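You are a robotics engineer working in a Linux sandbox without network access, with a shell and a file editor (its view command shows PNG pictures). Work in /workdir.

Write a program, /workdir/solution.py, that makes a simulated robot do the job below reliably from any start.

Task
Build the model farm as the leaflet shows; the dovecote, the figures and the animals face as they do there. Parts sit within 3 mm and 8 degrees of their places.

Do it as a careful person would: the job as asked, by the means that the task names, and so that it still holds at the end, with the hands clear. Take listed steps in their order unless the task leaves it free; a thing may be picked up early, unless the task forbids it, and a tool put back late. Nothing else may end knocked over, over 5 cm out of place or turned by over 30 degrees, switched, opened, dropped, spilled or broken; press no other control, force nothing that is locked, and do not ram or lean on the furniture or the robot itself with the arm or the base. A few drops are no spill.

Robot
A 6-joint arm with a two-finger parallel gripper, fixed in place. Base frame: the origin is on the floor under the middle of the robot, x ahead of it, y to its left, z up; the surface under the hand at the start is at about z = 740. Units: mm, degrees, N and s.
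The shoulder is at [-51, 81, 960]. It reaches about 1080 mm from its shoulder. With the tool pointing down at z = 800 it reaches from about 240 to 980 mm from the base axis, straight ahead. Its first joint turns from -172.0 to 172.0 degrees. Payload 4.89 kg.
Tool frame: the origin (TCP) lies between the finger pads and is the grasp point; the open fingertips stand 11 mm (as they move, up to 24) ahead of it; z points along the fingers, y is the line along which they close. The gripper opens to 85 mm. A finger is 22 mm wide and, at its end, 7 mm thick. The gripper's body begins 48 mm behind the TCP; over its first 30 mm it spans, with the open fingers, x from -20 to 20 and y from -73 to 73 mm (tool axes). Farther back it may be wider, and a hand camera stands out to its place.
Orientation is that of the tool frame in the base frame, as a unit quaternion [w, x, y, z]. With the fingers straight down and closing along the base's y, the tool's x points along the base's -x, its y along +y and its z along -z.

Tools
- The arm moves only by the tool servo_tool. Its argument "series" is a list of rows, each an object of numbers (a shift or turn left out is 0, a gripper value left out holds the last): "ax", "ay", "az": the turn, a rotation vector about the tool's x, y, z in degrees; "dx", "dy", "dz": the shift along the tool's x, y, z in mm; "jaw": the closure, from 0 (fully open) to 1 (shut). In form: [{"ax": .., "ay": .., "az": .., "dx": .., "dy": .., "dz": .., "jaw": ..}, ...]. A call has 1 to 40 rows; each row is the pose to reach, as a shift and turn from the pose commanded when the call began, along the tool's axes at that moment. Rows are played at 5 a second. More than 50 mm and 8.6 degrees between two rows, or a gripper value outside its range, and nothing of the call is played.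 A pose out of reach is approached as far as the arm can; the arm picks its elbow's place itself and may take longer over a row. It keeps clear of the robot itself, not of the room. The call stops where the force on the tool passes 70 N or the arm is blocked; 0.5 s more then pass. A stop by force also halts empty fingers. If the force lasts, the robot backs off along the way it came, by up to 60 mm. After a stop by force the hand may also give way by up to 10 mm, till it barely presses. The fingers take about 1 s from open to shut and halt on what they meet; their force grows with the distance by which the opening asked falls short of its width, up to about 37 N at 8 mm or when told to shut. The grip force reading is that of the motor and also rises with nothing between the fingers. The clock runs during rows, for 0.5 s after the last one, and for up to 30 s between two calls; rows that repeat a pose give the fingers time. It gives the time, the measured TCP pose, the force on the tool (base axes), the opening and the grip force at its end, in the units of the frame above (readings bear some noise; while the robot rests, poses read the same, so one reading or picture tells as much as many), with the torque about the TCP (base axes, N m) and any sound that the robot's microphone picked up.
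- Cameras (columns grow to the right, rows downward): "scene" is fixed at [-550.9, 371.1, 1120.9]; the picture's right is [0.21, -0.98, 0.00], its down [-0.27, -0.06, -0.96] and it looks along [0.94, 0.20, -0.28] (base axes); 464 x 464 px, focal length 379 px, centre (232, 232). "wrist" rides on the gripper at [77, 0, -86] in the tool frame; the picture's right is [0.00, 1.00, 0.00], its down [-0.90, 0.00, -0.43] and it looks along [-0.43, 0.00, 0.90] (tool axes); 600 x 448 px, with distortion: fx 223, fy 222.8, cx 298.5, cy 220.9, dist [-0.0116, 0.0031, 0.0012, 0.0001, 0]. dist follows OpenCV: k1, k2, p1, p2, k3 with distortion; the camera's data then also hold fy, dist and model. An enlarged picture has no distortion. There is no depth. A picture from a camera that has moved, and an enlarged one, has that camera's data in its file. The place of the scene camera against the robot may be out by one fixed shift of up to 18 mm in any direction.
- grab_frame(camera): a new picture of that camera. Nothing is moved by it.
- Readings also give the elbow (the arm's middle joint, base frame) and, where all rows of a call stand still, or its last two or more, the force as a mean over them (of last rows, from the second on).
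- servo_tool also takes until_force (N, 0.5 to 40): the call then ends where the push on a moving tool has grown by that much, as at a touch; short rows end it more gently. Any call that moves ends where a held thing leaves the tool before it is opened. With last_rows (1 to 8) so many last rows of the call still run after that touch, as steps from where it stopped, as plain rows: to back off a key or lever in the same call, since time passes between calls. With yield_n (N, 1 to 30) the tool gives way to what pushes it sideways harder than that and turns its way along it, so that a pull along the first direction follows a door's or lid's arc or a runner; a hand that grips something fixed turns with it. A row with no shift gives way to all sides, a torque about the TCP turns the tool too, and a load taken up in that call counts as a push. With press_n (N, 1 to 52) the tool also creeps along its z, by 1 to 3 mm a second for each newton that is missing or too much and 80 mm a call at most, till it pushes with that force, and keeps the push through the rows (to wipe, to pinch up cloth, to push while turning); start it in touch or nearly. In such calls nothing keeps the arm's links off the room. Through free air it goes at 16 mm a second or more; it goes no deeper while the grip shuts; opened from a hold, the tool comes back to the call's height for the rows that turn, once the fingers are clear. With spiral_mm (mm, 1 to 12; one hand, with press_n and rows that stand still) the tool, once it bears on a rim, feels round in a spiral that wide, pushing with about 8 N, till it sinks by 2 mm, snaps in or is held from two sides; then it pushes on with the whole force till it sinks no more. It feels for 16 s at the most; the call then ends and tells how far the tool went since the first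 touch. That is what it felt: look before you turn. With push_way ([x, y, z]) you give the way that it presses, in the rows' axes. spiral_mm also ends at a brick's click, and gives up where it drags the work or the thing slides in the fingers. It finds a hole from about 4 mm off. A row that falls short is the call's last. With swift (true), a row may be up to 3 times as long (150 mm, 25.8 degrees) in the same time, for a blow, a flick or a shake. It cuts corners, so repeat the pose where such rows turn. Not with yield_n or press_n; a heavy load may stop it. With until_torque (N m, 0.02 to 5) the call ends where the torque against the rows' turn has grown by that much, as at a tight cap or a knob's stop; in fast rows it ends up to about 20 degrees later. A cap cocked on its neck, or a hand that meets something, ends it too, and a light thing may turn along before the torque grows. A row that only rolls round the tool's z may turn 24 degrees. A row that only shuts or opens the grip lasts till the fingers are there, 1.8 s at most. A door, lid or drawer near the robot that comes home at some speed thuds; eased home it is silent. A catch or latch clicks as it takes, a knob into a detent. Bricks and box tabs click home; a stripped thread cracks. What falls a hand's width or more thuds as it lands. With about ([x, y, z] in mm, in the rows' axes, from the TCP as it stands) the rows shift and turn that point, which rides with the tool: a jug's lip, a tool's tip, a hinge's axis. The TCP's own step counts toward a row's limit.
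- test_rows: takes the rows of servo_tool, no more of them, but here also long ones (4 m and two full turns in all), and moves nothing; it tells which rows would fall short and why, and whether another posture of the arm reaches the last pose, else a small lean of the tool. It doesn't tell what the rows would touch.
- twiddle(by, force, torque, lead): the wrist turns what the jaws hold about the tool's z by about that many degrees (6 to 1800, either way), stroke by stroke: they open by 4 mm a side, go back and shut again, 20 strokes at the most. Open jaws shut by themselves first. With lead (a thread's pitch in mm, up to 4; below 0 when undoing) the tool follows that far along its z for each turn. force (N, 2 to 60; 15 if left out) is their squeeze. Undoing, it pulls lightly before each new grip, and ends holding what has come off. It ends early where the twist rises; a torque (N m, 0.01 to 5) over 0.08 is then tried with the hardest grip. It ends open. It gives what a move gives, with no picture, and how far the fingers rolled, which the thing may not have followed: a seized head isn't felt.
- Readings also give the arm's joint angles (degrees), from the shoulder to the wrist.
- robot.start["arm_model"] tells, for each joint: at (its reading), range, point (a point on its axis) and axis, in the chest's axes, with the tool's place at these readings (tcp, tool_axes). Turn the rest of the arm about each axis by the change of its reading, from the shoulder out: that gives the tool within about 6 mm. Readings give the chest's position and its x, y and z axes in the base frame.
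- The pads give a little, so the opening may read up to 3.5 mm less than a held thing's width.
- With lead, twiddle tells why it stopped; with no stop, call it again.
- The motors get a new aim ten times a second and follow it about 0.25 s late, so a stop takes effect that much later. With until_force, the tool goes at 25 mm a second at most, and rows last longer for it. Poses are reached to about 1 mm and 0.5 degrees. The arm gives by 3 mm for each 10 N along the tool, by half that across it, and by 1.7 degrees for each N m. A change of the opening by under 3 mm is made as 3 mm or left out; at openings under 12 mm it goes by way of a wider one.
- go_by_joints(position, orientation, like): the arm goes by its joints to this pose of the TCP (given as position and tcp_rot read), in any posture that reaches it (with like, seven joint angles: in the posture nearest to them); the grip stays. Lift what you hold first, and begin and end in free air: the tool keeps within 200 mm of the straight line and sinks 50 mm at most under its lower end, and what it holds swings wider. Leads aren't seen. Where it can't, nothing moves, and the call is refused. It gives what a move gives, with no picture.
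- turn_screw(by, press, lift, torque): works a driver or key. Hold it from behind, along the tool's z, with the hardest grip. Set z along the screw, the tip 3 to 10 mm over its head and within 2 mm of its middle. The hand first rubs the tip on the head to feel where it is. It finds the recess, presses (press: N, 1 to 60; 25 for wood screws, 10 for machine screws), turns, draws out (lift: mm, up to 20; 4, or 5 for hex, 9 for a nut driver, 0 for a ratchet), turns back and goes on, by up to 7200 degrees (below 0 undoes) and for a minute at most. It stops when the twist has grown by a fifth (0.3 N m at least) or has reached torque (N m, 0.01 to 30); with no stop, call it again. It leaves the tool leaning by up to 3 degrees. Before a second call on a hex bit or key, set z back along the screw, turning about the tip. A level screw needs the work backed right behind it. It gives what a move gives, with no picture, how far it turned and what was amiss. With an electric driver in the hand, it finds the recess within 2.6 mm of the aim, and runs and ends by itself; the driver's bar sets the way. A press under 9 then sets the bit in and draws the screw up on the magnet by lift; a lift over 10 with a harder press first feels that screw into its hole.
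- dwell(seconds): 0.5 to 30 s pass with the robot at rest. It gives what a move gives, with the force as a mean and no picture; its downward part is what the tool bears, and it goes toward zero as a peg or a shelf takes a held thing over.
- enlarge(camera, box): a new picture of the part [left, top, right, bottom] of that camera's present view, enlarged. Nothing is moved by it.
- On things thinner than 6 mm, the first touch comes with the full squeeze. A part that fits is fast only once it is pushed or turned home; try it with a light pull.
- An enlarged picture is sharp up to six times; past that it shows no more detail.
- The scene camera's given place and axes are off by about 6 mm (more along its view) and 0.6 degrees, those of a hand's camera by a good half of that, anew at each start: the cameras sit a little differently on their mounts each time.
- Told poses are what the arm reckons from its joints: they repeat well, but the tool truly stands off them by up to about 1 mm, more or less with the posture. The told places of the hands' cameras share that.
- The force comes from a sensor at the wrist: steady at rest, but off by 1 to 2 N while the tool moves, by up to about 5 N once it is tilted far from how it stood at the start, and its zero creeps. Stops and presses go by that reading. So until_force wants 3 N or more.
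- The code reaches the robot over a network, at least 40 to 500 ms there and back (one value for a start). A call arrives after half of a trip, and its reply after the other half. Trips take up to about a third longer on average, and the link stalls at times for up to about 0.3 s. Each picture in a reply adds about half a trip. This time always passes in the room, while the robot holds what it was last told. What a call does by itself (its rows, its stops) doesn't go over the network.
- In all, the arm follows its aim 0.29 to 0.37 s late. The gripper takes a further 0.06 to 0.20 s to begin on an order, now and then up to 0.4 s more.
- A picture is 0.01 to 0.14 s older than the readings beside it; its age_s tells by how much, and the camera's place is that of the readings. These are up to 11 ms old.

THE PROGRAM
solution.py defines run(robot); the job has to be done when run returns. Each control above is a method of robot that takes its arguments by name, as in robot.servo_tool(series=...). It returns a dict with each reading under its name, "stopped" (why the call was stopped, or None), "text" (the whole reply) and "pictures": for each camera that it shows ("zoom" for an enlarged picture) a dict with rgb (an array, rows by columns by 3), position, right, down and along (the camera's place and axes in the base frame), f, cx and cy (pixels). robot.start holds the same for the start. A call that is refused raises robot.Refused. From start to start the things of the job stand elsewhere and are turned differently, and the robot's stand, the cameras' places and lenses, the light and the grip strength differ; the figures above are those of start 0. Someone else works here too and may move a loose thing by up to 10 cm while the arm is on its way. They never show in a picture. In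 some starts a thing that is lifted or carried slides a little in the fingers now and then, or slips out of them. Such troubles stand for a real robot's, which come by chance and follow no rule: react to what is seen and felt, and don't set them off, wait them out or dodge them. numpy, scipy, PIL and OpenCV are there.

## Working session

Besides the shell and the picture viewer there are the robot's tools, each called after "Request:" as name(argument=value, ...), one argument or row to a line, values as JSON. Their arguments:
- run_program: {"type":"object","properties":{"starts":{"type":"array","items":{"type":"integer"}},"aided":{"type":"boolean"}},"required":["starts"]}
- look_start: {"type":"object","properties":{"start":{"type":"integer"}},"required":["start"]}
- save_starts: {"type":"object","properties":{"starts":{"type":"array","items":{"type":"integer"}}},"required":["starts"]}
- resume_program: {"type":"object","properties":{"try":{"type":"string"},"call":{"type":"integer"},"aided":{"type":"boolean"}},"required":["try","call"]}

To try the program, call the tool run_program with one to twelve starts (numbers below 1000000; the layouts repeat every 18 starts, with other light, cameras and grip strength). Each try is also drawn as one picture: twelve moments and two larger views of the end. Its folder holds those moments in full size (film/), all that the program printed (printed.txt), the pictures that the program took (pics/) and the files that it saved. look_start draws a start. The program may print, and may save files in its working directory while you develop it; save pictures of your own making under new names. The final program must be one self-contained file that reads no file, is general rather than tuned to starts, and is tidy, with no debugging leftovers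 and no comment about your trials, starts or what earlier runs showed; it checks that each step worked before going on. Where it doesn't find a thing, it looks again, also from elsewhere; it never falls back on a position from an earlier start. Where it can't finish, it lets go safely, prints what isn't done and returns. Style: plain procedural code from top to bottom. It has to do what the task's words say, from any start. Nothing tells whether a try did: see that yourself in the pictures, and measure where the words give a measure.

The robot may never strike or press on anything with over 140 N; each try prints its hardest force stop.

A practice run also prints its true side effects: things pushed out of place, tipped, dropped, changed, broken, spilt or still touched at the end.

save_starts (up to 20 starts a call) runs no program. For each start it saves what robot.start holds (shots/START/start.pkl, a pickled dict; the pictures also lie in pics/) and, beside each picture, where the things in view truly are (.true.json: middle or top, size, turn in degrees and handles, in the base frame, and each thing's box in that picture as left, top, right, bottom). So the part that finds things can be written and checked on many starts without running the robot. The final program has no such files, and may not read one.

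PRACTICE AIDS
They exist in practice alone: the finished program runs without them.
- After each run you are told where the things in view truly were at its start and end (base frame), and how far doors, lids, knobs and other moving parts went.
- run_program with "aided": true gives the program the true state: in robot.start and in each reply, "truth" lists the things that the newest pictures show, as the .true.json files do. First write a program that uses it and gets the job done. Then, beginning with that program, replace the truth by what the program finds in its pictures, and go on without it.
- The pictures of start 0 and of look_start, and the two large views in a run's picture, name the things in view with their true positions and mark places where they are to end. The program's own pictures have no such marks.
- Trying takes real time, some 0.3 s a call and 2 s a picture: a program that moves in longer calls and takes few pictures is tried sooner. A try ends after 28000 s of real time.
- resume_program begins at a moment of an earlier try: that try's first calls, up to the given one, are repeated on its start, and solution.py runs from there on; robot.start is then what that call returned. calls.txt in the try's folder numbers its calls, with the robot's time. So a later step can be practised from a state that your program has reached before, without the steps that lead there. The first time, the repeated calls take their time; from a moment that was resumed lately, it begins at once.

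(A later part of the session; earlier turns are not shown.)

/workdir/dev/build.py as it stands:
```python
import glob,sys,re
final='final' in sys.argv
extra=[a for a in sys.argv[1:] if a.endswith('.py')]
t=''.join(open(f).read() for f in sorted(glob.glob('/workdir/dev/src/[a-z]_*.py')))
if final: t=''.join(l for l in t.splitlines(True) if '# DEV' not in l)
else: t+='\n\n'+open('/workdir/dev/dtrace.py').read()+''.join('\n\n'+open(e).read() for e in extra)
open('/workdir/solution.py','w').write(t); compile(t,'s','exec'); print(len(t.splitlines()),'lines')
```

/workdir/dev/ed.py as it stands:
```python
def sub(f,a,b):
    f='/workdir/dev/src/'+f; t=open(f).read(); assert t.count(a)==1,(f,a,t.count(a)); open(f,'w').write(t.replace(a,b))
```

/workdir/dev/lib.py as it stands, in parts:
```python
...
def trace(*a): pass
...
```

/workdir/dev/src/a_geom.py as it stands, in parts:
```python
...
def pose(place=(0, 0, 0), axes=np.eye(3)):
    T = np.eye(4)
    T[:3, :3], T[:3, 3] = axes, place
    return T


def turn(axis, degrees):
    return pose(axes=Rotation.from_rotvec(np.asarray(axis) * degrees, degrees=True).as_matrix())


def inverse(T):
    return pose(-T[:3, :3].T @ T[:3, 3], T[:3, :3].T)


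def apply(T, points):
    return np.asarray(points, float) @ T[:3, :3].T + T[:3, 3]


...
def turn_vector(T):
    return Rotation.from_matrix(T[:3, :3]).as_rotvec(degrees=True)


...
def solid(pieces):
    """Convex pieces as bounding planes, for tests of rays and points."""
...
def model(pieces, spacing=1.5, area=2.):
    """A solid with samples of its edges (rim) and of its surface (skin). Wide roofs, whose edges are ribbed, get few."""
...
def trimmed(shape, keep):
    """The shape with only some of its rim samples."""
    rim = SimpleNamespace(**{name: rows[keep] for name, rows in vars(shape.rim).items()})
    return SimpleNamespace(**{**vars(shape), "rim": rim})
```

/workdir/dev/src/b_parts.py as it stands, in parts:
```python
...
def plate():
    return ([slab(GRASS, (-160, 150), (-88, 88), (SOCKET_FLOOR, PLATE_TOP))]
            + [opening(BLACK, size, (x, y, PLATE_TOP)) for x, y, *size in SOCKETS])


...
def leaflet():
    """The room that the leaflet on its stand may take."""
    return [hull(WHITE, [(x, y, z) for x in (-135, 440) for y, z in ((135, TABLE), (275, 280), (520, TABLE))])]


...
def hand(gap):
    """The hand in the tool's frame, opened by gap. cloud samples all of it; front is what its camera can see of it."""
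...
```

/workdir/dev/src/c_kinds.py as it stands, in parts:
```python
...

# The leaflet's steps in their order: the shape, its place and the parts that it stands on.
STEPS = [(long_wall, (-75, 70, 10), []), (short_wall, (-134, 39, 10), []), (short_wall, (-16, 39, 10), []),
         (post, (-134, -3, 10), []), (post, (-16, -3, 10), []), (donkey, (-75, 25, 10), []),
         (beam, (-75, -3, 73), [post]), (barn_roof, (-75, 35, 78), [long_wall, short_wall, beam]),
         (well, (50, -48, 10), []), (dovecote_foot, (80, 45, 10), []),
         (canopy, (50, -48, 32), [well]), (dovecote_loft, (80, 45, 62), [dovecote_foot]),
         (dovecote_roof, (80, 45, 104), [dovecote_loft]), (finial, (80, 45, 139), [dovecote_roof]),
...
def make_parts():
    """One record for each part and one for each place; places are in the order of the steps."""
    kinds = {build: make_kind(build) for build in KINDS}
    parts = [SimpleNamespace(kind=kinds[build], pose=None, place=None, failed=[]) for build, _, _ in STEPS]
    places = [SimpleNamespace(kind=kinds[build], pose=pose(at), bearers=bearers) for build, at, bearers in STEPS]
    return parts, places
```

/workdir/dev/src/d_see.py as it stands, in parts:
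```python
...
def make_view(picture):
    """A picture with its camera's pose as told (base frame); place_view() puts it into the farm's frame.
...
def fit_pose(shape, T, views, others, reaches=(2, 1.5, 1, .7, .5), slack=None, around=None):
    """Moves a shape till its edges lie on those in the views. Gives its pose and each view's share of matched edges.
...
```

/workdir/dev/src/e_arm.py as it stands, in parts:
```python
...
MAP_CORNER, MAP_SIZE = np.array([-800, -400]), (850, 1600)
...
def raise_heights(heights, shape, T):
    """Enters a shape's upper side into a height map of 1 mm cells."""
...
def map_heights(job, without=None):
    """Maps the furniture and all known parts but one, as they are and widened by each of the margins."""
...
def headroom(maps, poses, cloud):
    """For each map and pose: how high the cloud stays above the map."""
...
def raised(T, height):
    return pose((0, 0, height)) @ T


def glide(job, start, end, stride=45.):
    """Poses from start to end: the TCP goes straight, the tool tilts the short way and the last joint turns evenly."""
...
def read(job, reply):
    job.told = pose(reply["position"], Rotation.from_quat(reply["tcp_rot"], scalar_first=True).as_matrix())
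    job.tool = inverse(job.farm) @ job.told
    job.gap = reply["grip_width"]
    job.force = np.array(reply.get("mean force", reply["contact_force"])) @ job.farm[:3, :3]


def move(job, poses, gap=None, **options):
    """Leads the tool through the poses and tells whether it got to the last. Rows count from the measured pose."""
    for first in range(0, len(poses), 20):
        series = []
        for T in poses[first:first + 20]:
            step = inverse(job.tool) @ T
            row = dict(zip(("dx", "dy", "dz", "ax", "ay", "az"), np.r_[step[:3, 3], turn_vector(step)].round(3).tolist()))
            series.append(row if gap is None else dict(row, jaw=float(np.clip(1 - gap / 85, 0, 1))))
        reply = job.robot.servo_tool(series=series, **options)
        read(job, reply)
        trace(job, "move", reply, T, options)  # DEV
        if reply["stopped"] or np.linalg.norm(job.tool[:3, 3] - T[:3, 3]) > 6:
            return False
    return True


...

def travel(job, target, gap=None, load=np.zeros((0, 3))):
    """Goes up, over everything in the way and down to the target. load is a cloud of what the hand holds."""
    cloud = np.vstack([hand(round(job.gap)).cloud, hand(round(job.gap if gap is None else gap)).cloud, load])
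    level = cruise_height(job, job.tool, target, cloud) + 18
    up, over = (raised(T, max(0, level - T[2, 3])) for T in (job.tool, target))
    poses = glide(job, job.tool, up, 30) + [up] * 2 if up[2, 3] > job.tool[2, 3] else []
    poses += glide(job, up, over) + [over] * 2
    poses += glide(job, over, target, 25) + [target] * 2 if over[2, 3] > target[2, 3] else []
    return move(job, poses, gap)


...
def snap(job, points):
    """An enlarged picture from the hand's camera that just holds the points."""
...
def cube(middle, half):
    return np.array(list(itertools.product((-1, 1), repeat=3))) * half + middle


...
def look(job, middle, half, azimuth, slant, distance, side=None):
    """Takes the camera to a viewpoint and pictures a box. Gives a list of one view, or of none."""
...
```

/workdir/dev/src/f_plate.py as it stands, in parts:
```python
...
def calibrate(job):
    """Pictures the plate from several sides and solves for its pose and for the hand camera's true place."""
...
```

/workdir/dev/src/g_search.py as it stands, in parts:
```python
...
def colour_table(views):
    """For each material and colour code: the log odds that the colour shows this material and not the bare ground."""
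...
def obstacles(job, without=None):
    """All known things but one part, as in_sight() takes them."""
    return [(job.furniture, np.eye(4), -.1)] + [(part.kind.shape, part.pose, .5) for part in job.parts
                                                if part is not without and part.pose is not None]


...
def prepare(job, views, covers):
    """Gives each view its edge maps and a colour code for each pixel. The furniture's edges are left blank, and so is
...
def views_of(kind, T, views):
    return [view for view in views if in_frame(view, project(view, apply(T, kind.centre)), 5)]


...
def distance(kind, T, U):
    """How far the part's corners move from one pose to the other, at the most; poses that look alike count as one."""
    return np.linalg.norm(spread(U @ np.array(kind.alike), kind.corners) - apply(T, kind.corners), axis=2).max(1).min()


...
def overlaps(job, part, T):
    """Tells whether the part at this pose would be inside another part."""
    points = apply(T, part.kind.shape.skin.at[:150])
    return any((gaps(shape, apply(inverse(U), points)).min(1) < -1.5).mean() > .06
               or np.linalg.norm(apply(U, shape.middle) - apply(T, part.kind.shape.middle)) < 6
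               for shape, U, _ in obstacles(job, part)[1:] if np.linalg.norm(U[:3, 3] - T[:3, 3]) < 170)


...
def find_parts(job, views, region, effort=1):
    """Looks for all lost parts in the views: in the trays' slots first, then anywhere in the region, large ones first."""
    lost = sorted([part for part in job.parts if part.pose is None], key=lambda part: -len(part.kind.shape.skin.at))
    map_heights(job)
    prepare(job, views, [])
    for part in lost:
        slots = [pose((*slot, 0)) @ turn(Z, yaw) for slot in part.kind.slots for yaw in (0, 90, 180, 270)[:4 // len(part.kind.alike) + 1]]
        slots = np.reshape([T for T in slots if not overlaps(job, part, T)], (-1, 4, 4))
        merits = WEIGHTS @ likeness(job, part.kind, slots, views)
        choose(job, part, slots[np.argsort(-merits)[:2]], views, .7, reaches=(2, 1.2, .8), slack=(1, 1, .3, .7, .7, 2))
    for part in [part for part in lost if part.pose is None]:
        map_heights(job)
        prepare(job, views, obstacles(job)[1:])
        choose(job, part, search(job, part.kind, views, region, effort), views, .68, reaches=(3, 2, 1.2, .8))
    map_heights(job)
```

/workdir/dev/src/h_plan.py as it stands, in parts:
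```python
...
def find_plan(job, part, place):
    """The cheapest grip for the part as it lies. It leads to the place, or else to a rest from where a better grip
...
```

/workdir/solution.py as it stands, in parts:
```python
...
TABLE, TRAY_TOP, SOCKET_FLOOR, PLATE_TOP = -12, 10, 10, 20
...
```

```bash
cd /workdir/dev; python - <<'E'
from ed import sub
sub('c_kinds.py','''(barn_roof, (-75, 35, 78), [long_wall, short_wall, beam]),''','''(barn_roof, (-75, 35, 78), []),''')
sub('c_kinds.py','''# The leaflet's steps in their order: the shape, its place and the parts that it stands on.''','''# The leaflet's steps in their order: the shape, its place and the shapes that it is lined up with, if not the plate.''')
sub('c_kinds.py','''    parts = [SimpleNamespace(kind=kinds[build], pose=None, place=None, failed=[]) for build, _, _ in STEPS]
    places = [SimpleNamespace(kind=kinds[build], pose=pose(at), bearers=bearers) for build, at, bearers in STEPS]
    return parts, places
''','''    parts = [SimpleNamespace(kind=kinds[build], pose=None, last=None, failed=[]) for build, _, _ in STEPS]
    places, lawn = [], model(plate(), area=1e4)
    for build, at, bearers in STEPS:
        pieces = [(material, points + spot) for other, spot, _ in STEPS if other in bearers for material, points in other()]
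        near = (np.linalg.norm((lawn.rim.at - at)[:, :2], axis=1) < 130) & (lawn.rim.at[:, 2] > PLATE_TOP - 1)
        seat = model(pieces, 1., 1e4) if bearers else trimmed(lawn, near)
        places.append(SimpleNamespace(kind=kinds[build], pose=pose(at), bearers=bearers, seat=seat, tries=0))
    return parts, places
''')
sub('e_arm.py','''def travel(job, target, gap=None, load=np.zeros((0, 3))):''','''def set_jaw(job, gap):
    reply = job.robot.servo_tool(series=[{"jaw": float(np.clip(1 - gap / 85, 0, 1))}] * 3)
    read(job, reply)
    trace(job, "move", reply, job.tool, {"jaw": gap})  # DEV


def feel(job, way, steps, force=4):
    """Moves the tool along a direction in such steps till it meets something. Tells whether it did."""
    poses = [pose(way * length) @ job.tool for length in np.cumsum(steps)]
    return not move(job, poses + poses[-1:], until_force=force)


def clear_of_all(job, tool, gap):
    """The tool's pose, raised till the hand clears everything however far it is shut."""
    cloud = np.vstack([hand(round(gap * share)).cloud for share in (0, .5, 1)])
    return raised(tool, max(0, 9 - headroom(job.wide[1:2], tool[None], cloud)[0, 0]))


def travel(job, target, gap=None, load=np.zeros((0, 3))):''')
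sub('e_arm.py','''    for first in range(0, len(poses), 20):
        series = []
        for T in poses[first:first + 20]:''','''    for first in range(0, len(poses), 36):
        series = []
        for T in poses[first:first + 36]:''')
E
cat > src/i_work.py <<'E'


# ------------------------------------------------------------------------------------------------------------ finding

TABLE_AREA = ((-550, 550), (-250, 135))


def sitter(job, place):
    """The part that sits in a place, or None."""
    return next((part for part in job.parts if part.kind is place.kind and part.pose is not None
                 and distance(part.kind, part.pose, place.pose) < 3.5), None)


def lose(part):
    part.last, part.pose = part.last if part.pose is None else part.pose, None


def review(job, views):
    """Checks each known part that two or more of the views show; one that is not where it was counts as lost."""
    prepare(job, views, [])
    for part in [part for part in job.parts if part.pose is not None]:
        seen = views_of(part.kind, part.pose, views)
        T, shares = fit_pose(part.kind.shape, part.pose, seen, obstacles(job, part), (1.5, 1, .8), (1, 1, .3, .7, .7, 2))
        if np.isfinite(shares).sum() > 1:
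            trace(job, "review", part.kind.name, float(np.nanmean(shares)), distance(part.kind, part.pose, T))  # DEV
            if np.nanmean(shares) < .45 or distance(part.kind, part.pose, T) > 3:
                lose(part)


def survey(job, azimuths, effort=1):
    """Pictures the whole table from several sides and finds all parts."""
    tiles = [(x, y, 15) for x in (-420, -140, 140, 420) for y in ((-160, 25) if x in (-420, 140) else (25, -160))]
    views = []
    map_heights(job)
    for azimuth in azimuths:
        tiles.reverse()
        for tile in tiles:
            views += look(job, np.array(tile), (140, 95, 20), azimuth, 33, 380)
    review(job, views)
    find_parts(job, views, TABLE_AREA, effort)


def look_around(job, spot, radius):
    """Pictures the surroundings of a spot from three sides and finds the parts there anew."""
    views = []
    map_heights(job)
    for azimuth, slant in ((-150, 35), (-30, 35), (90, 20), (-90, 42)):
        views += look(job, np.r_[spot[:2], 20], (radius + 30, radius + 30, 20), azimuth, slant, 230 + radius)
    review(job, views)
    find_parts(job, views, [np.clip((m - radius, m + radius), *span) for m, span in zip(spot, ((-560, 550), (-254, 200)))])


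def recover(job, part):
    """Looks for a lost part: near where it was, then all over the table."""
    if part.last is not None:
        look_around(job, apply(part.last, part.kind.centre), 120)
    for azimuths, effort in (((-115, -15, 150), 2), ((-165, -65, 40), 3)):
        if part.pose is None:
            survey(job, azimuths, effort)
    return part.pose is not None


# ----------------------------------------------------------------------------------------------------------- handling

def picture_of(job, kind, T, margin):
    points = apply(T, kind.corners)
    return snap(job, np.vstack([points + margin * way for way in (X, -X, Y, -Y)]))


def still_there(job, part, slack=(1.5, 1.5, .1, .1, .1, 2)):
    """Checks a part's pose in a picture from where the hand is, and corrects it."""
    view = picture_of(job, part.kind, part.pose, 10)
    T, shares = fit_pose(part.kind.shape, part.pose, [view], obstacles(job, part), (2.5, 1.5, 1, .7), slack)
    trace(job, "there", part.kind.name, shares, T[:3, 3] - part.pose[:3, 3], turn_vector(T @ inverse(part.pose)))  # DEV
    if not shares[0] > .42 or distance(part.kind, part.pose, T) > 5:
        lose(part)
        return False
    part.pose = T
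    return True


def let_go(job, gap):
    """Opens the fingers and draws the hand back till it is clear of everything."""
    set_jaw(job, gap)
    map_heights(job)
    back = job.tool @ pose(-45 * Z)
    clear = clear_of_all(job, back, 85)
    move(job, glide(job, job.tool, back, 9) + glide(job, back, clear, 20) + [clear] * 2)


def pick_up(job, part, plan):
    """Grips a part and lifts it. Gives its pose in the tool's frame, or None."""
    gap = min(plan.width + plan.spare, 85)
    map_heights(job)
    if not travel(job, clear_of_all(job, part.pose @ plan.grip @ pose(-45 * Z), gap), gap) or not still_there(job, part):
        return None
    tool = part.pose @ plan.grip
    back, near = tool @ pose(-45 * Z), tool @ pose(-4 * Z)
    there = (move(job, glide(job, job.tool, back, 5) + glide(job, back, near, 5) + [near], until_force=5)
             and move(job, glide(job, job.tool, tool, 1) + [tool] * 2, until_force=5))
    if there:
        set_jaw(job, 0)
    trace(job, "gripped", part.kind.name, there, plan.width, job.gap)  # DEV
    if not there or not -6 < job.gap - plan.width < 3 or job.gap < 2:
        part.failed.append(plan.grip)
        let_go(job, gap)
        lose(part)
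        return None
    off = inverse(job.tool) @ tool
    held = pose(off[:3, 3] * (1, 0, 1)) @ turn(Y, turn_vector(off)[1]) @ inverse(plan.grip)
    job.hold = job.gap
    lose(part)
    map_heights(job)
    move(job, [raised(job.tool, height) for height in (2, 5, 9, 14, 20, 20)])
    return held


def holding(job):
    return job.gap > max(job.hold - 3.5, 1.5)


def see_held(job, kind, held, view, slides=(0,)):
    """The pose of a held part in the tool's frame as a view shows it, and the share of its edges that match. It
    may have slid down by any of the slides."""
    fits = [fit_pose(kind.shape, raised(job.tool @ held, -slide), [view], obstacles(job), (2.5, 1.5, 1, .7, .5),
                     (1, .4, .15 if slide == 0 else 1, 1, 2, 2), job.tool) for slide in slides]
    merits = np.nan_to_num([shares[0] for _, shares in fits])
    best = np.argmax(merits - .06 * np.sign(slides))
    trace(job, "held", kind.name, merits, (inverse(job.tool) @ fits[best][0] @ inverse(held))[:3, 3], turn_vector(inverse(job.tool) @ fits[best][0] @ inverse(held)))  # DEV
    return inverse(job.tool) @ fits[best][0], merits[best]


def see_seat(job, place, held, view, seat):
    """By how much the place lies off its nominal pose in this view."""
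    others = [(part.kind.shape, part.pose, 1.5) for part in job.parts
              if part.pose is not None and part.kind.build not in place.bearers]
    others += [(place.kind.shape, job.tool @ held, .6), (job.furniture, np.eye(4), -.1)]
    seat, shares = fit_pose(place.seat, seat, [view], others, (1.5, 1, .7, .5), (.7, .7, .15, .01, .01, .7 if place.bearers else .1),
                            raised(place.pose, place.kind.depth))
    trace(job, "seat", shares, apply(seat, place.pose[:3, 3]) - place.pose[:3, 3], turn_vector(seat))  # DEV
    return seat


def carry(job, part, held, goal, height):
    """Takes a held part to a height over its goal and looks how it sits in the hand. Gives that, or None."""
    kind = part.kind
    if holding(job):
        travel(job, raised(goal, height) @ inverse(held), load=apply(held, kind.cloud))
    if not holding(job):
        return None
    held, merit = see_held(job, kind, held, picture_of(job, kind, job.tool @ held, 12), (0, 4, 8, 13))
    return held


def put_down(job, part, held, goal):
    """Sets a held part on open ground."""
    target = raised(goal, 4) @ inverse(held)
    if move(job, glide(job, job.tool, target, 4) + [target], until_force=4):
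        feel(job, -Z, [.6] * 20, 3)
    part.pose = raised(job.tool @ held, goal[2, 3] - (job.tool @ held)[2, 3])


def insert(job, part, held, place, goal):
    """Leads a held part into its place. Tells whether it went in all the way."""
    kind, seat, height = part.kind, np.eye(4), place.kind.depth
    over = raised(goal, height + 3) @ inverse(held)
    move(job, glide(job, job.tool, over, 4) + [over] * 2, until_force=4)
    for attempt in range(5):
        for _ in range(2):
            if not holding(job):
                return False
            view = picture_of(job, kind, job.tool @ held, 22)
            held = see_held(job, kind, held, view)[0]
            seat = see_seat(job, place, held, view, seat)
            foot = cube(0, np.ptp(kind.shape.corners[0], axis=0) * (.5, .5, 0))
            miss = np.abs(apply(job.tool @ held, foot) - apply(seat @ goal, foot))[:, :2].max()
            trace(job, "miss", miss, (job.tool @ held - seat @ goal)[:3, 3], turn_vector(job.tool @ held @ inverse(seat @ goal)))  # DEV
            if miss < .4:
                break
            over = raised(seat @ goal, height + 3) @ inverse(held)
            move(job, [over] * 3)
        feel(job, -Z, [.6] * 9 + [1.] * (height - 4) + [.6] * 12)
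        left = (job.tool @ held - seat @ goal)[2, 3]
        trace(job, "down", kind.name, left)  # DEV
        if left > 2:
            way = (-Z @ job.tool[:3, :3]).round(4).tolist()
            move(job, [job.tool] * 4, press_n=8, spiral_mm=2.5, push_way=way)
            left = (job.tool @ held - seat @ goal)[2, 3]
            trace(job, "spiral", kind.name, left)  # DEV
        if left < 2:
            part.pose = goal
            return True
        over = raised(job.tool, height + 3 - left)
        move(job, [over] * 3)
    part.pose = job.tool @ held
    return False


def fill(job, place):
    """Makes one move towards filling a place: it finds the part, stands it up or sets it in."""
    parts = [part for part in job.parts if part.kind is place.kind
             and all(part is not sitter(job, other) for other in job.places)]
    for part in parts:
        if part.pose is None:
            recover(job, part)
    plans = [(find_plan(job, part, place), part) for part in parts if part.pose is not None]
    plans = sorted([entry for entry in plans if entry[0] is not None], key=lambda entry: entry[0].cost)
    if not plans:
        trace(job, "no plan", place.kind.name)  # DEV
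        return
    plan, part = plans[0]
    trace(job, "PLAN", part.kind.name, plan.final, plan.cost, plan.width, plan.spare, plan.grip[:3, 3], "y", plan.grip[:3, 1], "z", plan.grip[:3, 2], "from", part.pose[:3, 3], "to", plan.goal[:3, 3])  # DEV
    held = pick_up(job, part, plan)
    if held is None:
        return
    seen = carry(job, part, held, plan.goal, 20 + plan.final * part.kind.depth)
    if seen is not None and plan.final:
        insert(job, part, seen, place, plan.goal)
    elif seen is not None:
        put_down(job, part, seen, plan.goal)
    part.last = job.tool @ held
    let_go(job, plan.width + (6 if plan.final else 12))
    if part.pose is not None and plan.final:
        still_there(job, part, (1, 1, .5, .5, .5, 2))
E
cat > src/j_run.py <<'E'


# --------------------------------------------------------------------------------------------------------------- job

def begin(robot):
    """The state of the job. Until the plate is found, the farm's frame is the base frame."""
    start = robot.start
    job = SimpleNamespace(robot=robot, farm=np.eye(4), mount=np.zeros(7), lens=make_view(start["pictures"]["wrist"]),
                          furniture=solid(furniture()), leaflet=solid(leaflet()), hold=0,
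                          shoulder=np.add(start["chest position"], start["arm_model"]["point"][0]))
    read(job, start)
    job.camera = inverse(job.told) @ job.lens.told
    job.ground = raise_heights(np.full(MAP_SIZE, TABLE, np.float32), solid(furniture() + leaflet()), np.eye(4))
    job.parts, job.places = make_parts()
    seams = model([(WOOD, points) for _, points in furniture() + plate()[1:]], area=1e5).rim.at
    job.seams = seams[(seams[:, 2] > TABLE - 1) & (seams[:, 1] < 200)]
    return job


def build(job):
    """Fills the places in the leaflet's order, as long as there is hope."""
    while True:
        place = next((place for place in job.places if sitter(job, place) is None), None)
        if place is None or place.tries > 7:
            return
        place.tries += 1
        fill(job, place)


def run(robot):
    job = begin(robot)
    if not calibrate(job):
        print("Not done: the base plate was not found.")
        return
    job.colours = colour_table(job.plate_views)
    survey(job, (-140, -40, 90))
    build(job)
    look_around(job, np.zeros(2), 140)
    missing = [place.kind.name for place in job.places if sitter(job, place) is None]
    print("Not done: " + ", ".join(missing) if missing else "The farm is built.")
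E
python - <<'E'
from ed import sub
sub('g_search.py','''        slots = np.reshape([T for T in slots if not overlaps(job, part, T)], (-1, 4, 4))
''','''        slots += [place.pose for place in job.places if place.kind is part.kind and place.tries]
        slots += [] if part.last is None else [part.last]
        slots = np.reshape([T for T in slots if not overlaps(job, part, T)], (-1, 4, 4))
''')
E
python build.py; grep -n "job.views" src/*.py
```

```text
1625 lines
```

Request:
run_program(
  starts=[17,5],
)

```text
start 17: the program ran to its end; ended at 458 s after 213 calls; force stops 0; side effects: none; picture: runs/015_start17/film.png
truly, at the start (base frame, mm): long barn wall middle [318.0, 721.0, 789.0], turned -45.0 degrees; short barn wall middle [237.0, 803.0, 789.0], turned -45.0 degrees; short barn wall middle [184.0, 750.0, 789.0], turned -45.0 degrees; barn post middle [233.0, 707.0, 788.0], turned -45.0 degrees; barn post middle [269.0, 672.0, 788.0], turned -45.0 degrees; clay donkey middle [362.0, 328.0, 780.0], turned 89.0 degrees; barn beam middle [233.0, 440.0, 758.0], turned 48.0 degrees; barn roof middle [70.0, 623.0, 779.0], turned 68.0 degrees; dovecote foot middle [658.0, 361.0, 782.0], turned -45.0 degrees; dovecote loft middle [491.0, 223.0, 777.0], turned -45.0 degrees; dovecote roof middle [548.0, 159.0, 775.0], turned -45.0 degrees; brass finial middle [266.0, 352.0, 761.0], turned -5.0 degrees; model cypress middle [778.0, 262.0, 807.0], turned -45.0 degrees; model cypress middle [728.0, 212.0, 807.0], turned -45.0 degrees; model well middle [714.0, 304.0, 768.0], turned -45.0 degrees; well canopy middle [380.0, 199.0, 747.0], turned 97.0 degrees
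truly, at the end (base frame, mm): long barn wall middle [452.0, 575.0, 799.0], turned -45.0 degrees; short barn wall middle [389.0, 594.0, 799.0], turned -46.0 degrees; short barn wall middle [472.0, 511.0, 799.0], turned -46.0 degrees; barn post middle [359.0, 564.0, 798.0], turned -135.0 degrees; barn post middle [443.0, 481.0, 798.0], turned -135.0 degrees; clay donkey middle [408.0, 527.0, 780.0], turned -46.0 degrees; barn beam middle [233.0, 440.0, 758.0], turned 48.0 degrees; barn roof middle [70.0, 623.0, 779.0], turned 68.0 degrees; dovecote foot middle [658.0, 361.0, 782.0], turned -45.0 degrees; dovecote loft middle [491.0, 223.0, 777.0], turned -45.0 degrees; dovecote roof middle [548.0, 159.0, 775.0], turned -45.0 degrees; brass finial middle [266.0, 352.0, 761.0], turned -5.0 degrees; model cypress middle [778.0, 262.0, 807.0], turned -45.0 degrees; model cypress middle [728.0, 212.0, 807.0], turned -45.0 degrees; model well middle [714.0, 304.0, 768.0], turned -45.0 degrees; well canopy middle [380.0, 199.0, 747.0], turned 97.0 degrees
Not done: donkey, beam, barn roof, well, dovecote foot, canopy, dovecote loft, dovecote roof, finial, cypress, cypress, sheep, shepherd, flower seller, hen keeper

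start 5: the program ran to its end; ended at 991 s after 438 calls; force stops 0; side effects: none; picture: runs/015_start5/film.png
truly, at the start (base frame, mm): long barn wall middle [354.0, 686.0, 789.0], turned -45.0 degrees; short barn wall middle [272.0, 767.0, 789.0], turned -45.0 degrees; short barn wall middle [193.0, 727.0, 789.0], turned -46.0 degrees; barn post middle [269.0, 672.0, 788.0], turned -45.0 degrees; barn post middle [304.0, 636.0, 788.0], turned -45.0 degrees; clay donkey middle [288.0, 529.0, 780.0], turned -3.0 degrees; barn beam middle [359.0, 349.0, 758.0], turned -22.0 degrees; barn roof middle [153.0, 609.0, 779.0], turned 123.0 degrees; dovecote foot middle [693.0, 325.0, 782.0], turned -45.0 degrees; dovecote loft middle [527.0, 187.0, 777.0], turned -45.0 degrees; dovecote roof middle [583.0, 124.0, 775.0], turned -45.0 degrees; brass finial middle [424.0, 265.0, 773.0], turned -24.0 degrees; model cypress middle [813.0, 226.0, 807.0], turned -45.0 degrees; model cypress middle [764.0, 177.0, 807.0], turned -45.0 degrees; model well middle [750.0, 269.0, 768.0], turned -45.0 degrees; well canopy middle [626.0, 14.0, 758.0], turned 162.0 degrees
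truly, at the end (base frame, mm): long barn wall middle [488.0, 540.0, 799.0], turned 135.0 degrees; short barn wall middle [507.0, 477.0, 799.0], turned -44.0 degrees; short barn wall middle [424.0, 560.0, 799.0], turned -44.0 degrees; barn post middle [477.0, 447.0, 798.0], turned -135.0 degrees; barn post middle [394.0, 530.0, 798.0], turned -135.0 degrees; clay donkey middle [441.0, 490.0, 781.0], turned -60.0 degrees; barn beam middle [359.0, 349.0, 758.0], turned -22.0 degrees; barn roof middle [153.0, 609.0, 779.0], turned 123.0 degrees; dovecote foot middle [693.0, 325.0, 782.0], turned -45.0 degrees; dovecote loft middle [527.0, 187.0, 777.0], turned -45.0 degrees; dovecote roof middle [583.0, 124.0, 775.0], turned -45.0 degrees; brass finial middle [424.0, 265.0, 773.0], turned -24.0 degrees; model cypress middle [813.0, 226.0, 807.0], turned -45.0 degrees; model cypress middle [764.0, 177.0, 807.0], turned -45.0 degrees; model well middle [750.0, 269.0, 768.0], turned -45.0 degrees; well canopy middle [626.0, 14.0, 758.0], turned 162.0 degrees
Not done: donkey, beam, barn roof, well, dovecote foot, canopy, dovecote loft, dovecote roof, finial, cypress, cypress, sheep, shepherd, flower seller, hen keeper
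```

```bash
cd /workdir/runs/015_start17; grep -v "^  snap" trace.txt | sed -n '/PLAN/,$p' | cut -c1-330 | head -150
```

```text
[91s real 124 cpu 24] PLAN long wall True 0.74 12 16 [ 0.   0.  41.3] y [0. 1. 0.] z [ 0.  0. -1.] from [-274.94   80.65    0.19] to [-75.  70.  10.]
  mv t=115.1 at [-274.52   81.15  109.35] err [0.42 0.49 0.87] [ 0.04 -0.51  0.03] F [-0.09 -0.25  0.21] gap 27.6 0.1   
[115s real 137 cpu 25] there long wall [1.] [0.21 0.19 0.01] [-0.02 -0.01  0.1 ]
  mv t=119.1 at [-274.66   80.86   45.25] err [ 0.07 -0.   -0.25] [0.07 0.22 0.13] F [ 0.28 -0.14  0.5 ] gap 27.6 0.0 {'until_force': 5}  
  mv t=121.1 at [-274.73   80.93   41.35] err [ 0.    0.07 -0.15] [0.07 0.22 0.13] F [ 0.27 -0.24  0.14] gap 27.6 0.1 {'until_force': 5}  
  mv t=122.8 at [-274.73   80.93   41.35] err [0. 0. 0.] [0. 0. 0.] F [ 0.36 -0.3   0.14] gap 12.0 30.0 {'jaw': 0}  
[123s real 142 cpu 25] gripped long wall True 12 12.0
  mv t=124.8 at [-275.16   81.5    61.65] err [-0.42  0.57  0.3 ] [0. 0. 0.] F [-0.07 -0.35 -0.6 ] gap 12.0 29.7   
  mv t=127.6 at [-75.27  70.52  81.95] err [-0.27  0.52  0.8 ] [-0.02  0.04 -0.35] F [ 0.5  -0.22 -0.52] gap 12.0 29.9   
[128s real 150 cpu 25] held long wall [1.   0.78 0.69 0.55] [ 0.01  0.15 -0.  ] [ 0.17 -0.17 -0.  ]
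  mv t=130.0 at [-74.35  69.6   63.85] err [ 0.63 -0.24 -0.3 ] [-0.13 -0.51  0.11] F [ 0.06 -0.26 -0.33] gap 12.0 29.9 {'until_force': 4}  
[130s real 153 cpu 25] held long wall [0.98] [ 0.25  0.11 -0.01] [-0.07  0.08 -0.01]
[130s real 153 cpu 25] seat [1.] [-0.08  0.46  0.  ] [-0. -0. -0.]
[130s real 153 cpu 25] miss 0.79 [ 0.78 -0.45 12.71] [ 0.2  -0.44 -0.1 ]
  mv t=131.6 at [-74.85  70.52  63.75] err [-0.03  0.32 -0.39] [-0.25  0.33 -0.01] F [ 0.15 -0.33 -0.17] gap 12.0 29.9   
[132s real 156 cpu 25] held long wall [0.99] [-0.17 -0.06 -0.01] [-0.12 -0.21 -0.11]
[132s real 156 cpu 25] seat [0.99] [0.14 0.45 0.02] [-0.  0.  0.]
[132s real 156 cpu 25] miss 0.66 [-0.16  0.54 12.6 ] [0.37 0.12 0.11]
  mv t=133.1 at [-75.63  69.75  64.35] err [-0.85 -0.51  0.2 ] [ 0.25  0.11 -0.  ] F [ 0.32 -0.33 -0.05] gap 12.0 29.7   
  mv t=138.2 at [-75.06  70.31  51.65] err [0.57 0.56 5.9 ] [ 0.02 -0.26 -0.11] F [ 0.28 -0.71  1.4 ] gap 12.0 29.9 {'until_force': 4} stopped in row 23: the force on the tool changed by as much as was asked; the commanded pose now lies on the row's line, as far along as the tool got ["stopped in row 23: the force on the tool ch
[138s real 164 cpu 25] down long wall 0.5
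  mv t=139.8 at [-75.06  70.31  51.65] err [0. 0. 0.] [0. 0. 0.] F [ 0.25 -0.43  0.7 ] gap 18.1 0.1 {'jaw': np.int64(18)}  
  mv t=142.4 at [-74.64  70.03 117.65] err [ 0.13 -0.5  -0.48] [0. 0. 0.] F [-0.04 -0.35  0.06] gap 18.1 0.1   
[142s real 169 cpu 25] there long wall [1.] [-0.33  0.12  0.2 ] [-0.11 -0.12 -0.02]
[142s real 171 cpu 27] PLAN short wall True 1.8 13 16 [ 0.    0.   65.29] y [-1. -0. -0.] z [ 0. -0. -1.] from [-389.62   80.62    0.33] to [-134.   39.   10.]
  mv t=149.4 at [-389.71   80.96  111.45] err [-0.09  0.34  0.82] [-0.15  0.06  0.44] F [-0.04  0.18  0.14] gap 29.3 0.0   
[149s real 176 cpu 27] there short wall [1.] [0.   0.07 0.  ] [-0.   -0.01  0.46]
  mv t=152.5 at [-389.5    81.03   70.15] err [0.13 0.34 0.52] [ 0.13 -0.32 -0.19] F [ 0.35 -0.21  0.5 ] gap 29.3 0.1 {'until_force': 5}  
  mv t=154.7 at [-389.64   81.18   65.55] err [-0.01  0.48 -0.08] [-0.26  0.02 -0.19] F [-0.   -0.07  0.22] gap 29.3 0.1 {'until_force': 5}  
  mv t=156.6 at [-389.64   81.18   65.55] err [0. 0. 0.] [0. 0. 0.] F [ 0.01 -0.07  0.22] gap 12.0 29.8 {'jaw': 0}  
[157s real 181 cpu 27] gripped short wall True 13 12.0
  mv t=158.6 at [-389.21   80.75   85.75] err [ 0.42 -0.42  0.2 ] [0. 0. 0.] F [-0.28  0.28 -0.3 ] gap 12.0 29.8   
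  mv t=162.9 at [-134.5    39.29  105.45] err [-0.5  -0.19  0.23] [0.32 0.12 0.06] F [ 0.13  0.13 -0.19] gap 12.0 29.8   
[163s real 190 cpu 27] held short wall [0.98 0.88 0.91 0.88] [-0.21 -0.2  -0.01] [-0.1  -0.36 -1.67]
  mv t=165.3 at [-134.57   39.36   88.25] err [-0.37  0.08  0.04] [-0.16  0.09 -0.13] F [ 0.11 -0.05  0.08] gap 12.0 29.4 {'until_force': 4}  
[165s real 194 cpu 27] held short wall [0.99] [ 0.13 -0.02  0.  ] [-0.02  0.09 -0.06]
[165s real 194 cpu 27] seat [1.] [0.14 0.03 0.  ] [-0. -0.  0.]
[165s real 194 cpu 27] miss 0.78 [-0.71 -0.29 13.04] [-0.18  0.19  0.19]
  mv t=166.9 at [-133.58   39.92   88.35] err [0.49 0.48 0.14] [ 0.05 -0.09  0.28] F [ 0.22 -0.13  0.23] gap 12.0 30.2   
[167s real 197 cpu 27] held short wall [1.] [ 0.06 -0.    0.  ] [ 0.06 -0.04  0.03]
[167s real 197 cpu 27] seat [1.] [0.09 0.09 0.  ] [-0. -0. -0.]
[167s real 197 cpu 27] miss 0.77 [ 0.67  0.51 13.13] [ 0.13 -0.11 -0.3 ]
  mv t=168.5 at [-134.22   39.29   88.15] err [-0.09 -0.27 -0.07] [ 0.11 -0.13 -0.21] F [-0.01  0.04 -0.02] gap 12.0 30.1   
  mv t=172.9 at [-134.65   39.57   75.65] err [-0.42  0.28  6.1 ] [-0.11 -0.04 -0.  ] F [-0.64  0.92  1.5 ] gap 12.0 29.9 {'until_force': 4} stopped in row 19: the force on the tool changed by as much as was asked; the commanded pose now lies on the row's line, as far along as the tool got ["stopped in row 19: the force on the t
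[173s real 207 cpu 27] down short wall 0.43
  mv t=174.7 at [-133.73   38.65   75.55] err [0. 0. 0.] [0. 0. 0.] F [-0.13  0.28  0.59] gap 18.8 0.0 {'jaw': np.int64(19)}  
  mv t=177.1 at [-134.01   38.79  120.55] err [-0.24  0.02  0.  ] [0. 0. 0.] F [ 0.08 -0.21  0.32] gap 18.8 0.1   
[177s real 213 cpu 27] there short wall [1.] [0.21 0.09 0.06] [-0.04  0.03 -1.12]
[177s real 213 cpu 28] PLAN short wall True 1.85 13 16 [ 0.    0.   65.29] y [-1. -0. -0.] z [ 0. -0. -1.] from [-389.72    5.75    0.46] to [-16.  39.  10.]
  mv t=181.0 at [-389.96    7.14  110.85] err [-0.24  1.39  0.09] [-0.17  0.42  0.18] F [0.01 0.02 0.4 ] gap 28.9 0.0   
[181s real 218 cpu 28] there short wall [0.99] [0.12 0.02 0.  ] [-0.   -0.01  0.4 ]
  mv t=184.2 at [-389.89    5.52   70.15] err [-0.29 -0.26  0.39] [0.21 0.09 0.07] F [ 0.28 -0.14  0.8 ] gap 28.9 0.0 {'until_force': 5}  
  mv t=186.3 at [-389.18    5.94   66.05] err [0.42 0.17 0.29] [-0.13 -0.3   0.07] F [0.14 0.07 0.4 ] gap 28.9 0.1 {'until_force': 5}  
  mv t=188.2 at [-389.25    5.87   66.05] err [0. 0. 0.] [0. 0. 0.] F [-0.   -0.18  0.4 ] gap 12.0 29.9 {'jaw': 0}  
[188s real 225 cpu 28] gripped short wall True 13 12.0
  mv t=190.2 at [-389.18    5.51   85.65] err [ 0.07 -0.35 -0.4 ] [0. 0. 0.] F [-0.   -0.42 -0.4 ] gap 12.0 30.0   
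  mv t=195.2 at [-15.78  37.34 105.85] err [ 0.22 -1.75  0.26] [-0.04 -0.21 -0.05] F [-0.07 -0.01  0.19] gap 12.0 29.5   
[195s real 235 cpu 28] held short wall [1.   0.93 0.88 0.8 ] [-0.03 -0.14 -0.  ] [-0.05 -0.24 -1.11]
  mv t=197.6 at [-15.85  39.82  88.65] err [0.29 0.76 0.06] [-0.03  0.32  0.44] F [-0.   -0.33  0.22] gap 12.0 29.4 {'until_force': 4}  
[198s real 239 cpu 28] held short wall [1.] [ 0.02 -0.09 -0.  ] [-0.04 -0.06 -0.6 ]
[198s real 239 cpu 28] seat [1.] [ 0.1   0.05 -0.01] [-0.    0.   -0.01]
[198s real 239 cpu 28] miss 0.41 [ 0.2   0.39 13.08] [-0.26  0.07  0.16]
  mv t=199.1 at [-16.63  38.9   88.75] err [-0.5  -0.23  0.18] [ 0.28  0.02 -0.16] F [-0.06 -0.25  0.23] gap 12.0 30.1   
[199s real 243 cpu 28] held short wall [1.] [-0.12  0.04 -0.01] [-0.03 -0.2   0.38]
[199s real 243 cpu 28] seat [1.] [ 0.01  0.12 -0.02] [-0.    0.   -0.01]
[199s real 243 cpu 28] miss 0.23 [-0.17  0.02 13.2 ] [ 0.17 -0.25 -0.2 ]
  mv t=204.1 at [-16.63  39.04  75.95] err [0.   0.14 5.8 ] [-0.17 -0.19  0.  ] F [-0.49  0.07  0.9 ] gap 12.0 29.3 {'until_force': 4} stopped in row 21: the force on the tool changed by as much as was asked; the commanded pose now lies on the row's line, as far along as the tool got ["stopped in row 21: the force on the tool ch
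[204s real 251 cpu 28] down short wall 0.4
  mv t=205.9 at [-16.63  39.04  75.95] err [0. 0. 0.] [0. 0. 0.] F [ 0.14 -0.03  0.52] gap 18.8 0.1 {'jaw': np.int64(19)}  
  mv t=208.3 at [-16.56  38.55 121.05] err [ 0.22 -0.37  0.1 ] [0. 0. 0.] F [-0.01 -0.16  0.09] gap 18.8 0.0   
[208s real 256 cpu 28] there short wall [0.99] [0.11 0.05 0.08] [-0.05  0.05 -1.2 ]
[208s real 258 cpu 30] PLAN post True 1.17 14 16 [ 0.   -4.   39.29] y [-1. -0. -0.] z [ 0. -0. -1.] from [-324.92   10.69    0.33] to [-134.   -3.   10.]
  mv t=215.0 at [-321.29   10.65   96.05] err [-0.38 -0.01 -0.55] [ 0.11 -0.04 -0.1 ] F [-0.04  0.    0.15] gap 30.0 0.0   
[215s real 265 cpu 30] there post [0.99] [ 0.71  0.23 -0.  ] [-0.01  0.   -0.09]
  mv t=218.6 at [-320.37   10.86   44.15] err [-0.17 -0.04  0.54] [-0.15  0.2   0.17] F [-0.07 -0.21  0.5 ] gap 30.0 0.2 {'until_force': 5}  
  mv t=220.7 at [-320.3    10.93   39.25] err [-0.1   0.03 -0.36] [-0.15  0.2   0.17] F [-0.28 -0.08  0.73] gap 30.0 0.0 {'until_force': 5}  
  mv t=222.4 at [-320.3    10.93   39.25] err [0. 0. 0.] [0. 0. 0.] F [ 0.01 -0.13  0.57] gap 14.1 30.4 {'jaw': 0}  
[222s real 273 cpu 30] gripped post True 14 14.1
  mv t=224.4 at [-319.6    11.21   59.75] err [0.71 0.28 0.5 ] [0. 0. 0.] F [ 0.14 -0.28 -0.1 ] gap 14.1 29.7   
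  mv t=230.0 at [-134.5    -6.46   78.55] err [-0.5   0.44 -0.37] [ 0.09 -0.02 -0.2 ] F [-0.07  0.2   0.18] gap 14.1 30.1   
[230s real 285 cpu 30] held post [0.74 0.76 0.67 0.65] [-0.12 -0.05 -0.  ] [-0.11  0.75  0.  ]
  mv t=232.3 at [-134.01   -6.82   62.45] err [0.04 0.2  0.53] [ 0.09  0.15 -0.2 ] F [ 0.03 -0.3   0.4 ] gap 14.1 29.2 {'until_force': 4}  
[232s real 290 cpu 30] held post [0.91] [-0.54 -0.02 -0.01] [ 0.01 -1.64  0.01]
[232s real 290 cpu 30] seat [0.96] [ 0.26 -0.01  0.  ] [ 0. -0. -0.]
[232s real 290 cpu 30] miss 1.79 [-0.15  1.76 13.66] [ 1.48 -0.09  0.19]
  mv t=233.9 at [-133.3    -8.23   62.35] err [ 0.51 -0.66  0.43] [-0.16  0.03  0.17] F [ 0.2  -0.34  0.36] gap 14.1 29.4   
[234s real 293 cpu 30] held post [0.94] [ 0.24 -0.06  0.  ] [-0.15  1.47  0.03]
[234s real 293 cpu 30] seat [1.] [0.19 0.28 0.01] [ 0. -0.  0.]
[234s real 293 cpu 30] miss 2.23 [ 0.44 -2.21 13.32] [-1.5   0.31 -0.21]
  mv t=235.4 at [-133.58   -6.39   60.95] err [ 0.35  0.65 -0.98] [ 0.09 -0.07 -0.15] F [-0.03 -0.07  0.19] gap 14.1 30.0   
  mv t=237.9 at [-133.65   -6.89   58.35] err [-0.07 -0.49 16.  ] [-0.04  0.11  0.  ] F [-0.21 -0.64  0.6 ] gap 14.1 29.9 {'until_force': 4} stopped in row 9: the force on the tool changed by as much as was asked; the commanded pose now lies on the row's line, as far along as the tool got ["stopped in row 9: the force on the too
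[238s real 298 cpu 30] down post 9.42
  mv t=241.4 at [-133.87   -7.52   49.45] err [-0.21 -0.64 -8.9 ] [-0.45  0.18  0.  ] F [-0.91 -1.89  5.96] gap 14.1 30.0 {'press_n': 8, 'spiral_mm': 2.5, 'push_way': [0.0129, 0.0054, 0.9999]} stopped in row 4: it sank and bears again, or is held from two sides; the commanded pose is now the measured one ['the tool went since th
[241s real 306 cpu 30] spiral post 0.5
  mv t=242.9 at [-133.87   -7.52   49.45] err [0. 0. 0.] [0. 0. 0.] F [-0.3  -0.1   0.55] gap 19.9 0.1 {'jaw': np.int64(20)}  
  mv t=245.3 at [-134.01   -7.81  113.55] err [-0.25  0.15 -0.49] [0. 0. 0.] F [-0.14 -0.47  0.38] gap 19.9 0.0   
[245s real 312 cpu 30] there post [1.] [0.66 0.42 0.11] [-0.06  0.01  0.17]
[245s real 312 cpu 30] PLAN post True 1.17 14 16 [ 0.   -4.   39.29] y [-1. -0. -0.] z [ 0. -0. -1.] from [-275.     10.57    0.33] to [-16.  -3.  10.]
  mv t=250.7 at [-271.3    10.08   96.85] err [-0.3  -0.44  0.25] [0.15 0.06 0.06] F [0.15 0.15 0.3 ] gap 30.0 0.1   
[251s real 317 cpu 30] there post [0.97] [ 0.61  0.24 -0.  ] [-0.01  0.    0.06]
  mv t=254.2 at [-270.24   10.57   42.85] err [ 0.15 -0.2  -0.77] [0.16 0.06 0.11] F [-0.14  0.    0.2 ] gap 30.0 0.1 {'until_force': 5}  
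  mv t=256.2 at [-270.31   10.64   40.15] err [ 0.08 -0.13  0.53] [-0.08 -0.21  0.11] F [ 0.13 -0.2   0.17] gap 30.0 0.0 {'until_force': 5}  
  mv t=257.9 at [-270.31   10.64   40.05] err [0. 0. 0.] [0. 0. 0.] F [ 0.16 -0.24  0.14] gap 14.1 29.7 {'jaw': 0}  
[258s real 324 cpu 30] gripped post True 14 14.1
  mv t=259.9 at [-269.74   11.21   59.85] err [ 0.57  0.56 -0.2 ] [0. 0. 0.] F [0.28 0.14 0.2 ] gap 14.1 30.2   
  mv t=265.5 at [-16.55  -5.79  80.55] err [-0.55  1.29  0.83] [ 0.15  0.15 -0.09] F [-0.05  0.13  0.03] gap 14.1 29.1   
[266s real 335 cpu 31] held post [0.87 0.7  0.77 0.73] [-0.76 -0.07 -0.01] [-0.16 -1.02  0.05]
  mv t=267.9 at [-15.64  -7.84  63.05] err [0.43 0.01 0.33] [-0.   -0.   -0.04] F [ 0.05 -0.13  0.25] gap 14.1 29.9 {'until_force': 4}  
[268s real 339 cpu 31] held post [1.] [-0.27 -0.12 -0.  ] [-0.26  0.14  0.06]
[268s real 339 cpu 31] seat [1.] [-0.    0.09  0.  ] [-0.    0.   -0.01]
[268s real 339 cpu 31] miss 0.38 [ 0.38  0.09 13.32] [-0.14  0.27 -0.01]
  mv t=273.0 at [-16.06  -7.27  50.45] err [-0.42  0.57  6.  ] [ 0.04 -0.11  0.  ] F [-0.   -0.14  1.  ] gap 14.1 29.4 {'until_force': 4} stopped in row 22: the force on the tool changed by as much as was asked; the commanded pose now lies on the row's line, as far along as the tool got ["stopped in row 22: the force on the tool
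[273s real 346 cpu 31] down post 0.73
  mv t=274.8 at [-16.06  -7.27  50.45] err [0. 0. 0.] [0. 0. 0.] F [ 0.11 -0.28  0.64] gap 19.9 0.2 {'jaw': np.int64(20)}  
  mv t=277.1 at [-16.06  -7.42 114.05] err [ 0.16 -0.7  -0.03] [0. 0. 0.] F [ 0.18 -0.35  0.28] gap 19.9 0.2   
[277s real 352 cpu 31] there post [1.] [0.39 0.17 0.08] [-0.04  0.03  0.1 ]
[277s real 355 cpu 33] PLAN donkey True 4.9 17 16 [ 0.57 -4.01 51.78] y [-0.   -0.97 -0.26] z [ 0.    0.26 -0.97] from [  35.92 -168.77    1.45] to [-75.  25.  10.]
  mv t=286.1 at [  46.79 -157.13   96.95] err [0.36 0.67 0.17] [-0.09 -0.25  0.09] F [ 0.06 -0.28  0.28] gap 32.9 0.0   
[286s real 362 cpu 33] there donkey [0.98] [-0.06  0.66 -0.  ] [-0.01  0.02  0.18]
  mv t=289.3 at [  38.43 -164.48   57.55] err [-0.44 -0.14  0.44] [ 0.15 -0.04 -0.33] F [ 0.21 -0.64  0.5 ] gap 32.9 0.1 {'until_force': 5}  
  mv t=291.4 at [  38.36 -164.69   52.55] err [ 0.22  0.36 -0.7 ] [0.23 0.1  0.14] F [-0.26 -0.45  0.38] gap 32.9 0.1 {'until_force': 5}  
  mv t=293.4 at [  38.36 -164.69   52.85] err [0. 0. 0.] [0. 0. 0.] F [-0.04 -0.2   0.97] gap 16.7 29.6 {'jaw': 0}  
[293s real 370 cpu 33] gripped donkey True 17 16.7
  mv t=295.4 at [  38.57 -164.9    72.55] err [ 0.21 -0.21 -0.3 ] [0. 0. 0.] F [-0.14 -0.42 -0.2 ] gap 16.7 30.1   
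  mv t=303.4 at [-74.99  20.67 108.75] err [-0.67 -0.39  0.53] [0.29 0.19 0.15] F [ 0.01 -0.   -0.26] gap 16.7 29.6   
  mv t=304.7 at [-74.07  21.31  91.85] err [0.25 0.24 0.34] [ 0.06 -0.38 -0.18] F [-0.23  0.06 -0.13] gap 16.7 29.7   
[305s real 389 cpu 34] held donkey [0.8  0.74 0.83 0.82] [ 0.44 -0.01  0.01] [-0.15  0.55  0.49]
  mv t=307.1 at [-74.71  20.96  74.75] err [ 0.05 -0.1   0.23] [-0.09  0.16  0.31] F [-0.01  0.21 -0.21] gap 16.7 29.4 {'until_force': 4}  
[307s real 393 cpu 34] held donkey [0.83] [0.27 0.07 0.  ] [-0.34 -0.07 -0.5 ]
[307s real 393 cpu 34] seat [0.99] [ 0.1   0.01 -0.  ] [0. 0. 0.]
[307s real 393 cpu 34] miss 0.63 [ 0.34 -0.56 13.18] [-0.42 -0.15  0.17]
  mv t=308.7 at [-74.71  20.96  74.85] err [ 0.22 -0.18  0.31] [-0.42  0.1  -0.2 ] F [ 0.05  0.2  -0.18] gap 16.7 30.0   
[309s real 396 cpu 34] held donkey [0.81] [ 0.04  0.03 -0.  ] [-0.05 -0.02 -0.04]
[309s real 396 cpu 34] seat [1.] [ 0.35  0.04 -0.01] [0. 0. 0.]
[309s real 396 cpu 34] miss 0.75 [ 0.12 -0.66 13.28] [-0.47 -0.13  0.21]
  mv t=310.2 at [-74.78  20.74  73.55] err [-0.06 -0.45 -0.99] [ 0.19  0.18 -0.21] F [ 0.21  0.46 -0.31] gap 16.7 30.0   
  mv t=312.5 at [-74.71  20.81  70.05] err [ 0.07  0.07 15.1 ] [-0.04 -0.1   0.01] F [-0.   -0.28  0.8 ] gap 16.7 29.5 {'until_force': 4} stopped in row 8: the force on the tool changed by as much as was asked; the commanded pose now lies on the row's line, as far along as the tool got ["stopped in row 8: the force on the tool c
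[312s real 401 cpu 34] down donkey 8.52
  mv t=329.8 at [-73.3   17.98  69.45] err [ 1.41 -2.83 -0.6 ] [ 0.22 -1.49  0.72] F [-1.52 -2.43  7.64] gap 16.7 29.8 {'press_n': 8, 'spiral_mm': 2.5, 'push_way': [0.0042, 0.2704, 0.9627]}  ['the tool went since the first touch: [-1.0, -3.0, -0.4]']
[330s real 440 cpu 34] spiral donkey 7.95
  mv t=331.2 at [-72.31  18.69  70.35] err [ 0.99  0.71 -4.15] [ 0.01 -0.39 -0.93] F [-5.39 -2.   -0.71] gap 16.7 29.8   
[331s real 444 cpu 34] held donkey [0.77] [ 0.01 -0.09 -0.  ] [ 0.05 -0.46 -0.01]
[331s real 444 cpu 34] seat [nan] [ 0.35  0.04 -0.01] [0. 0. 0.]
[331s real 444 cpu 34] miss 2.47 [ 0.49 -2.04  8.89] [0.44 2.07 1.01]
  mv t=332.7 at [-72.87  21.94  75.45] err [1.86 0.83 0.93] [ 0.22  0.87 -0.12] F [ 0.08 -0.01 -0.23] gap 16.7 29.5   
[333s real 447 cpu 34] held donkey [0.81] [ 0.12  0.09 -0.01] [-0.79  0.51  0.4 ]
[333s real 447 cpu 34] seat [nan] [ 0.35  0.83 -0.  ] [-0.  0.  0.]
[333s real 447 cpu 34] miss 3.26 [ 3.15 -0.57 13.89] [-0.57 -1.25 -0.65]
  mv t=334.3 at [-74.36  21.73  74.05] err [ 0.5  -0.25 -0.5 ] [ 0.15 -0.21  0.03] F [-0.14  0.04 -0.12] gap 16.7 29.6   
  mv t=337.1 at [-74.28  21.52  70.25] err [ 0.07 -0.21 14.8 ] [0. 0. 0.] F [-0.   -0.28  0.9 ] gap 16.7 29.8 {'until_force': 4} stopped in row 11: the force on the tool changed by as much as was asked; the commanded pose now lies on the row's line, as far along as the tool got ["stopped in row 11: the force on the tool changed 
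```

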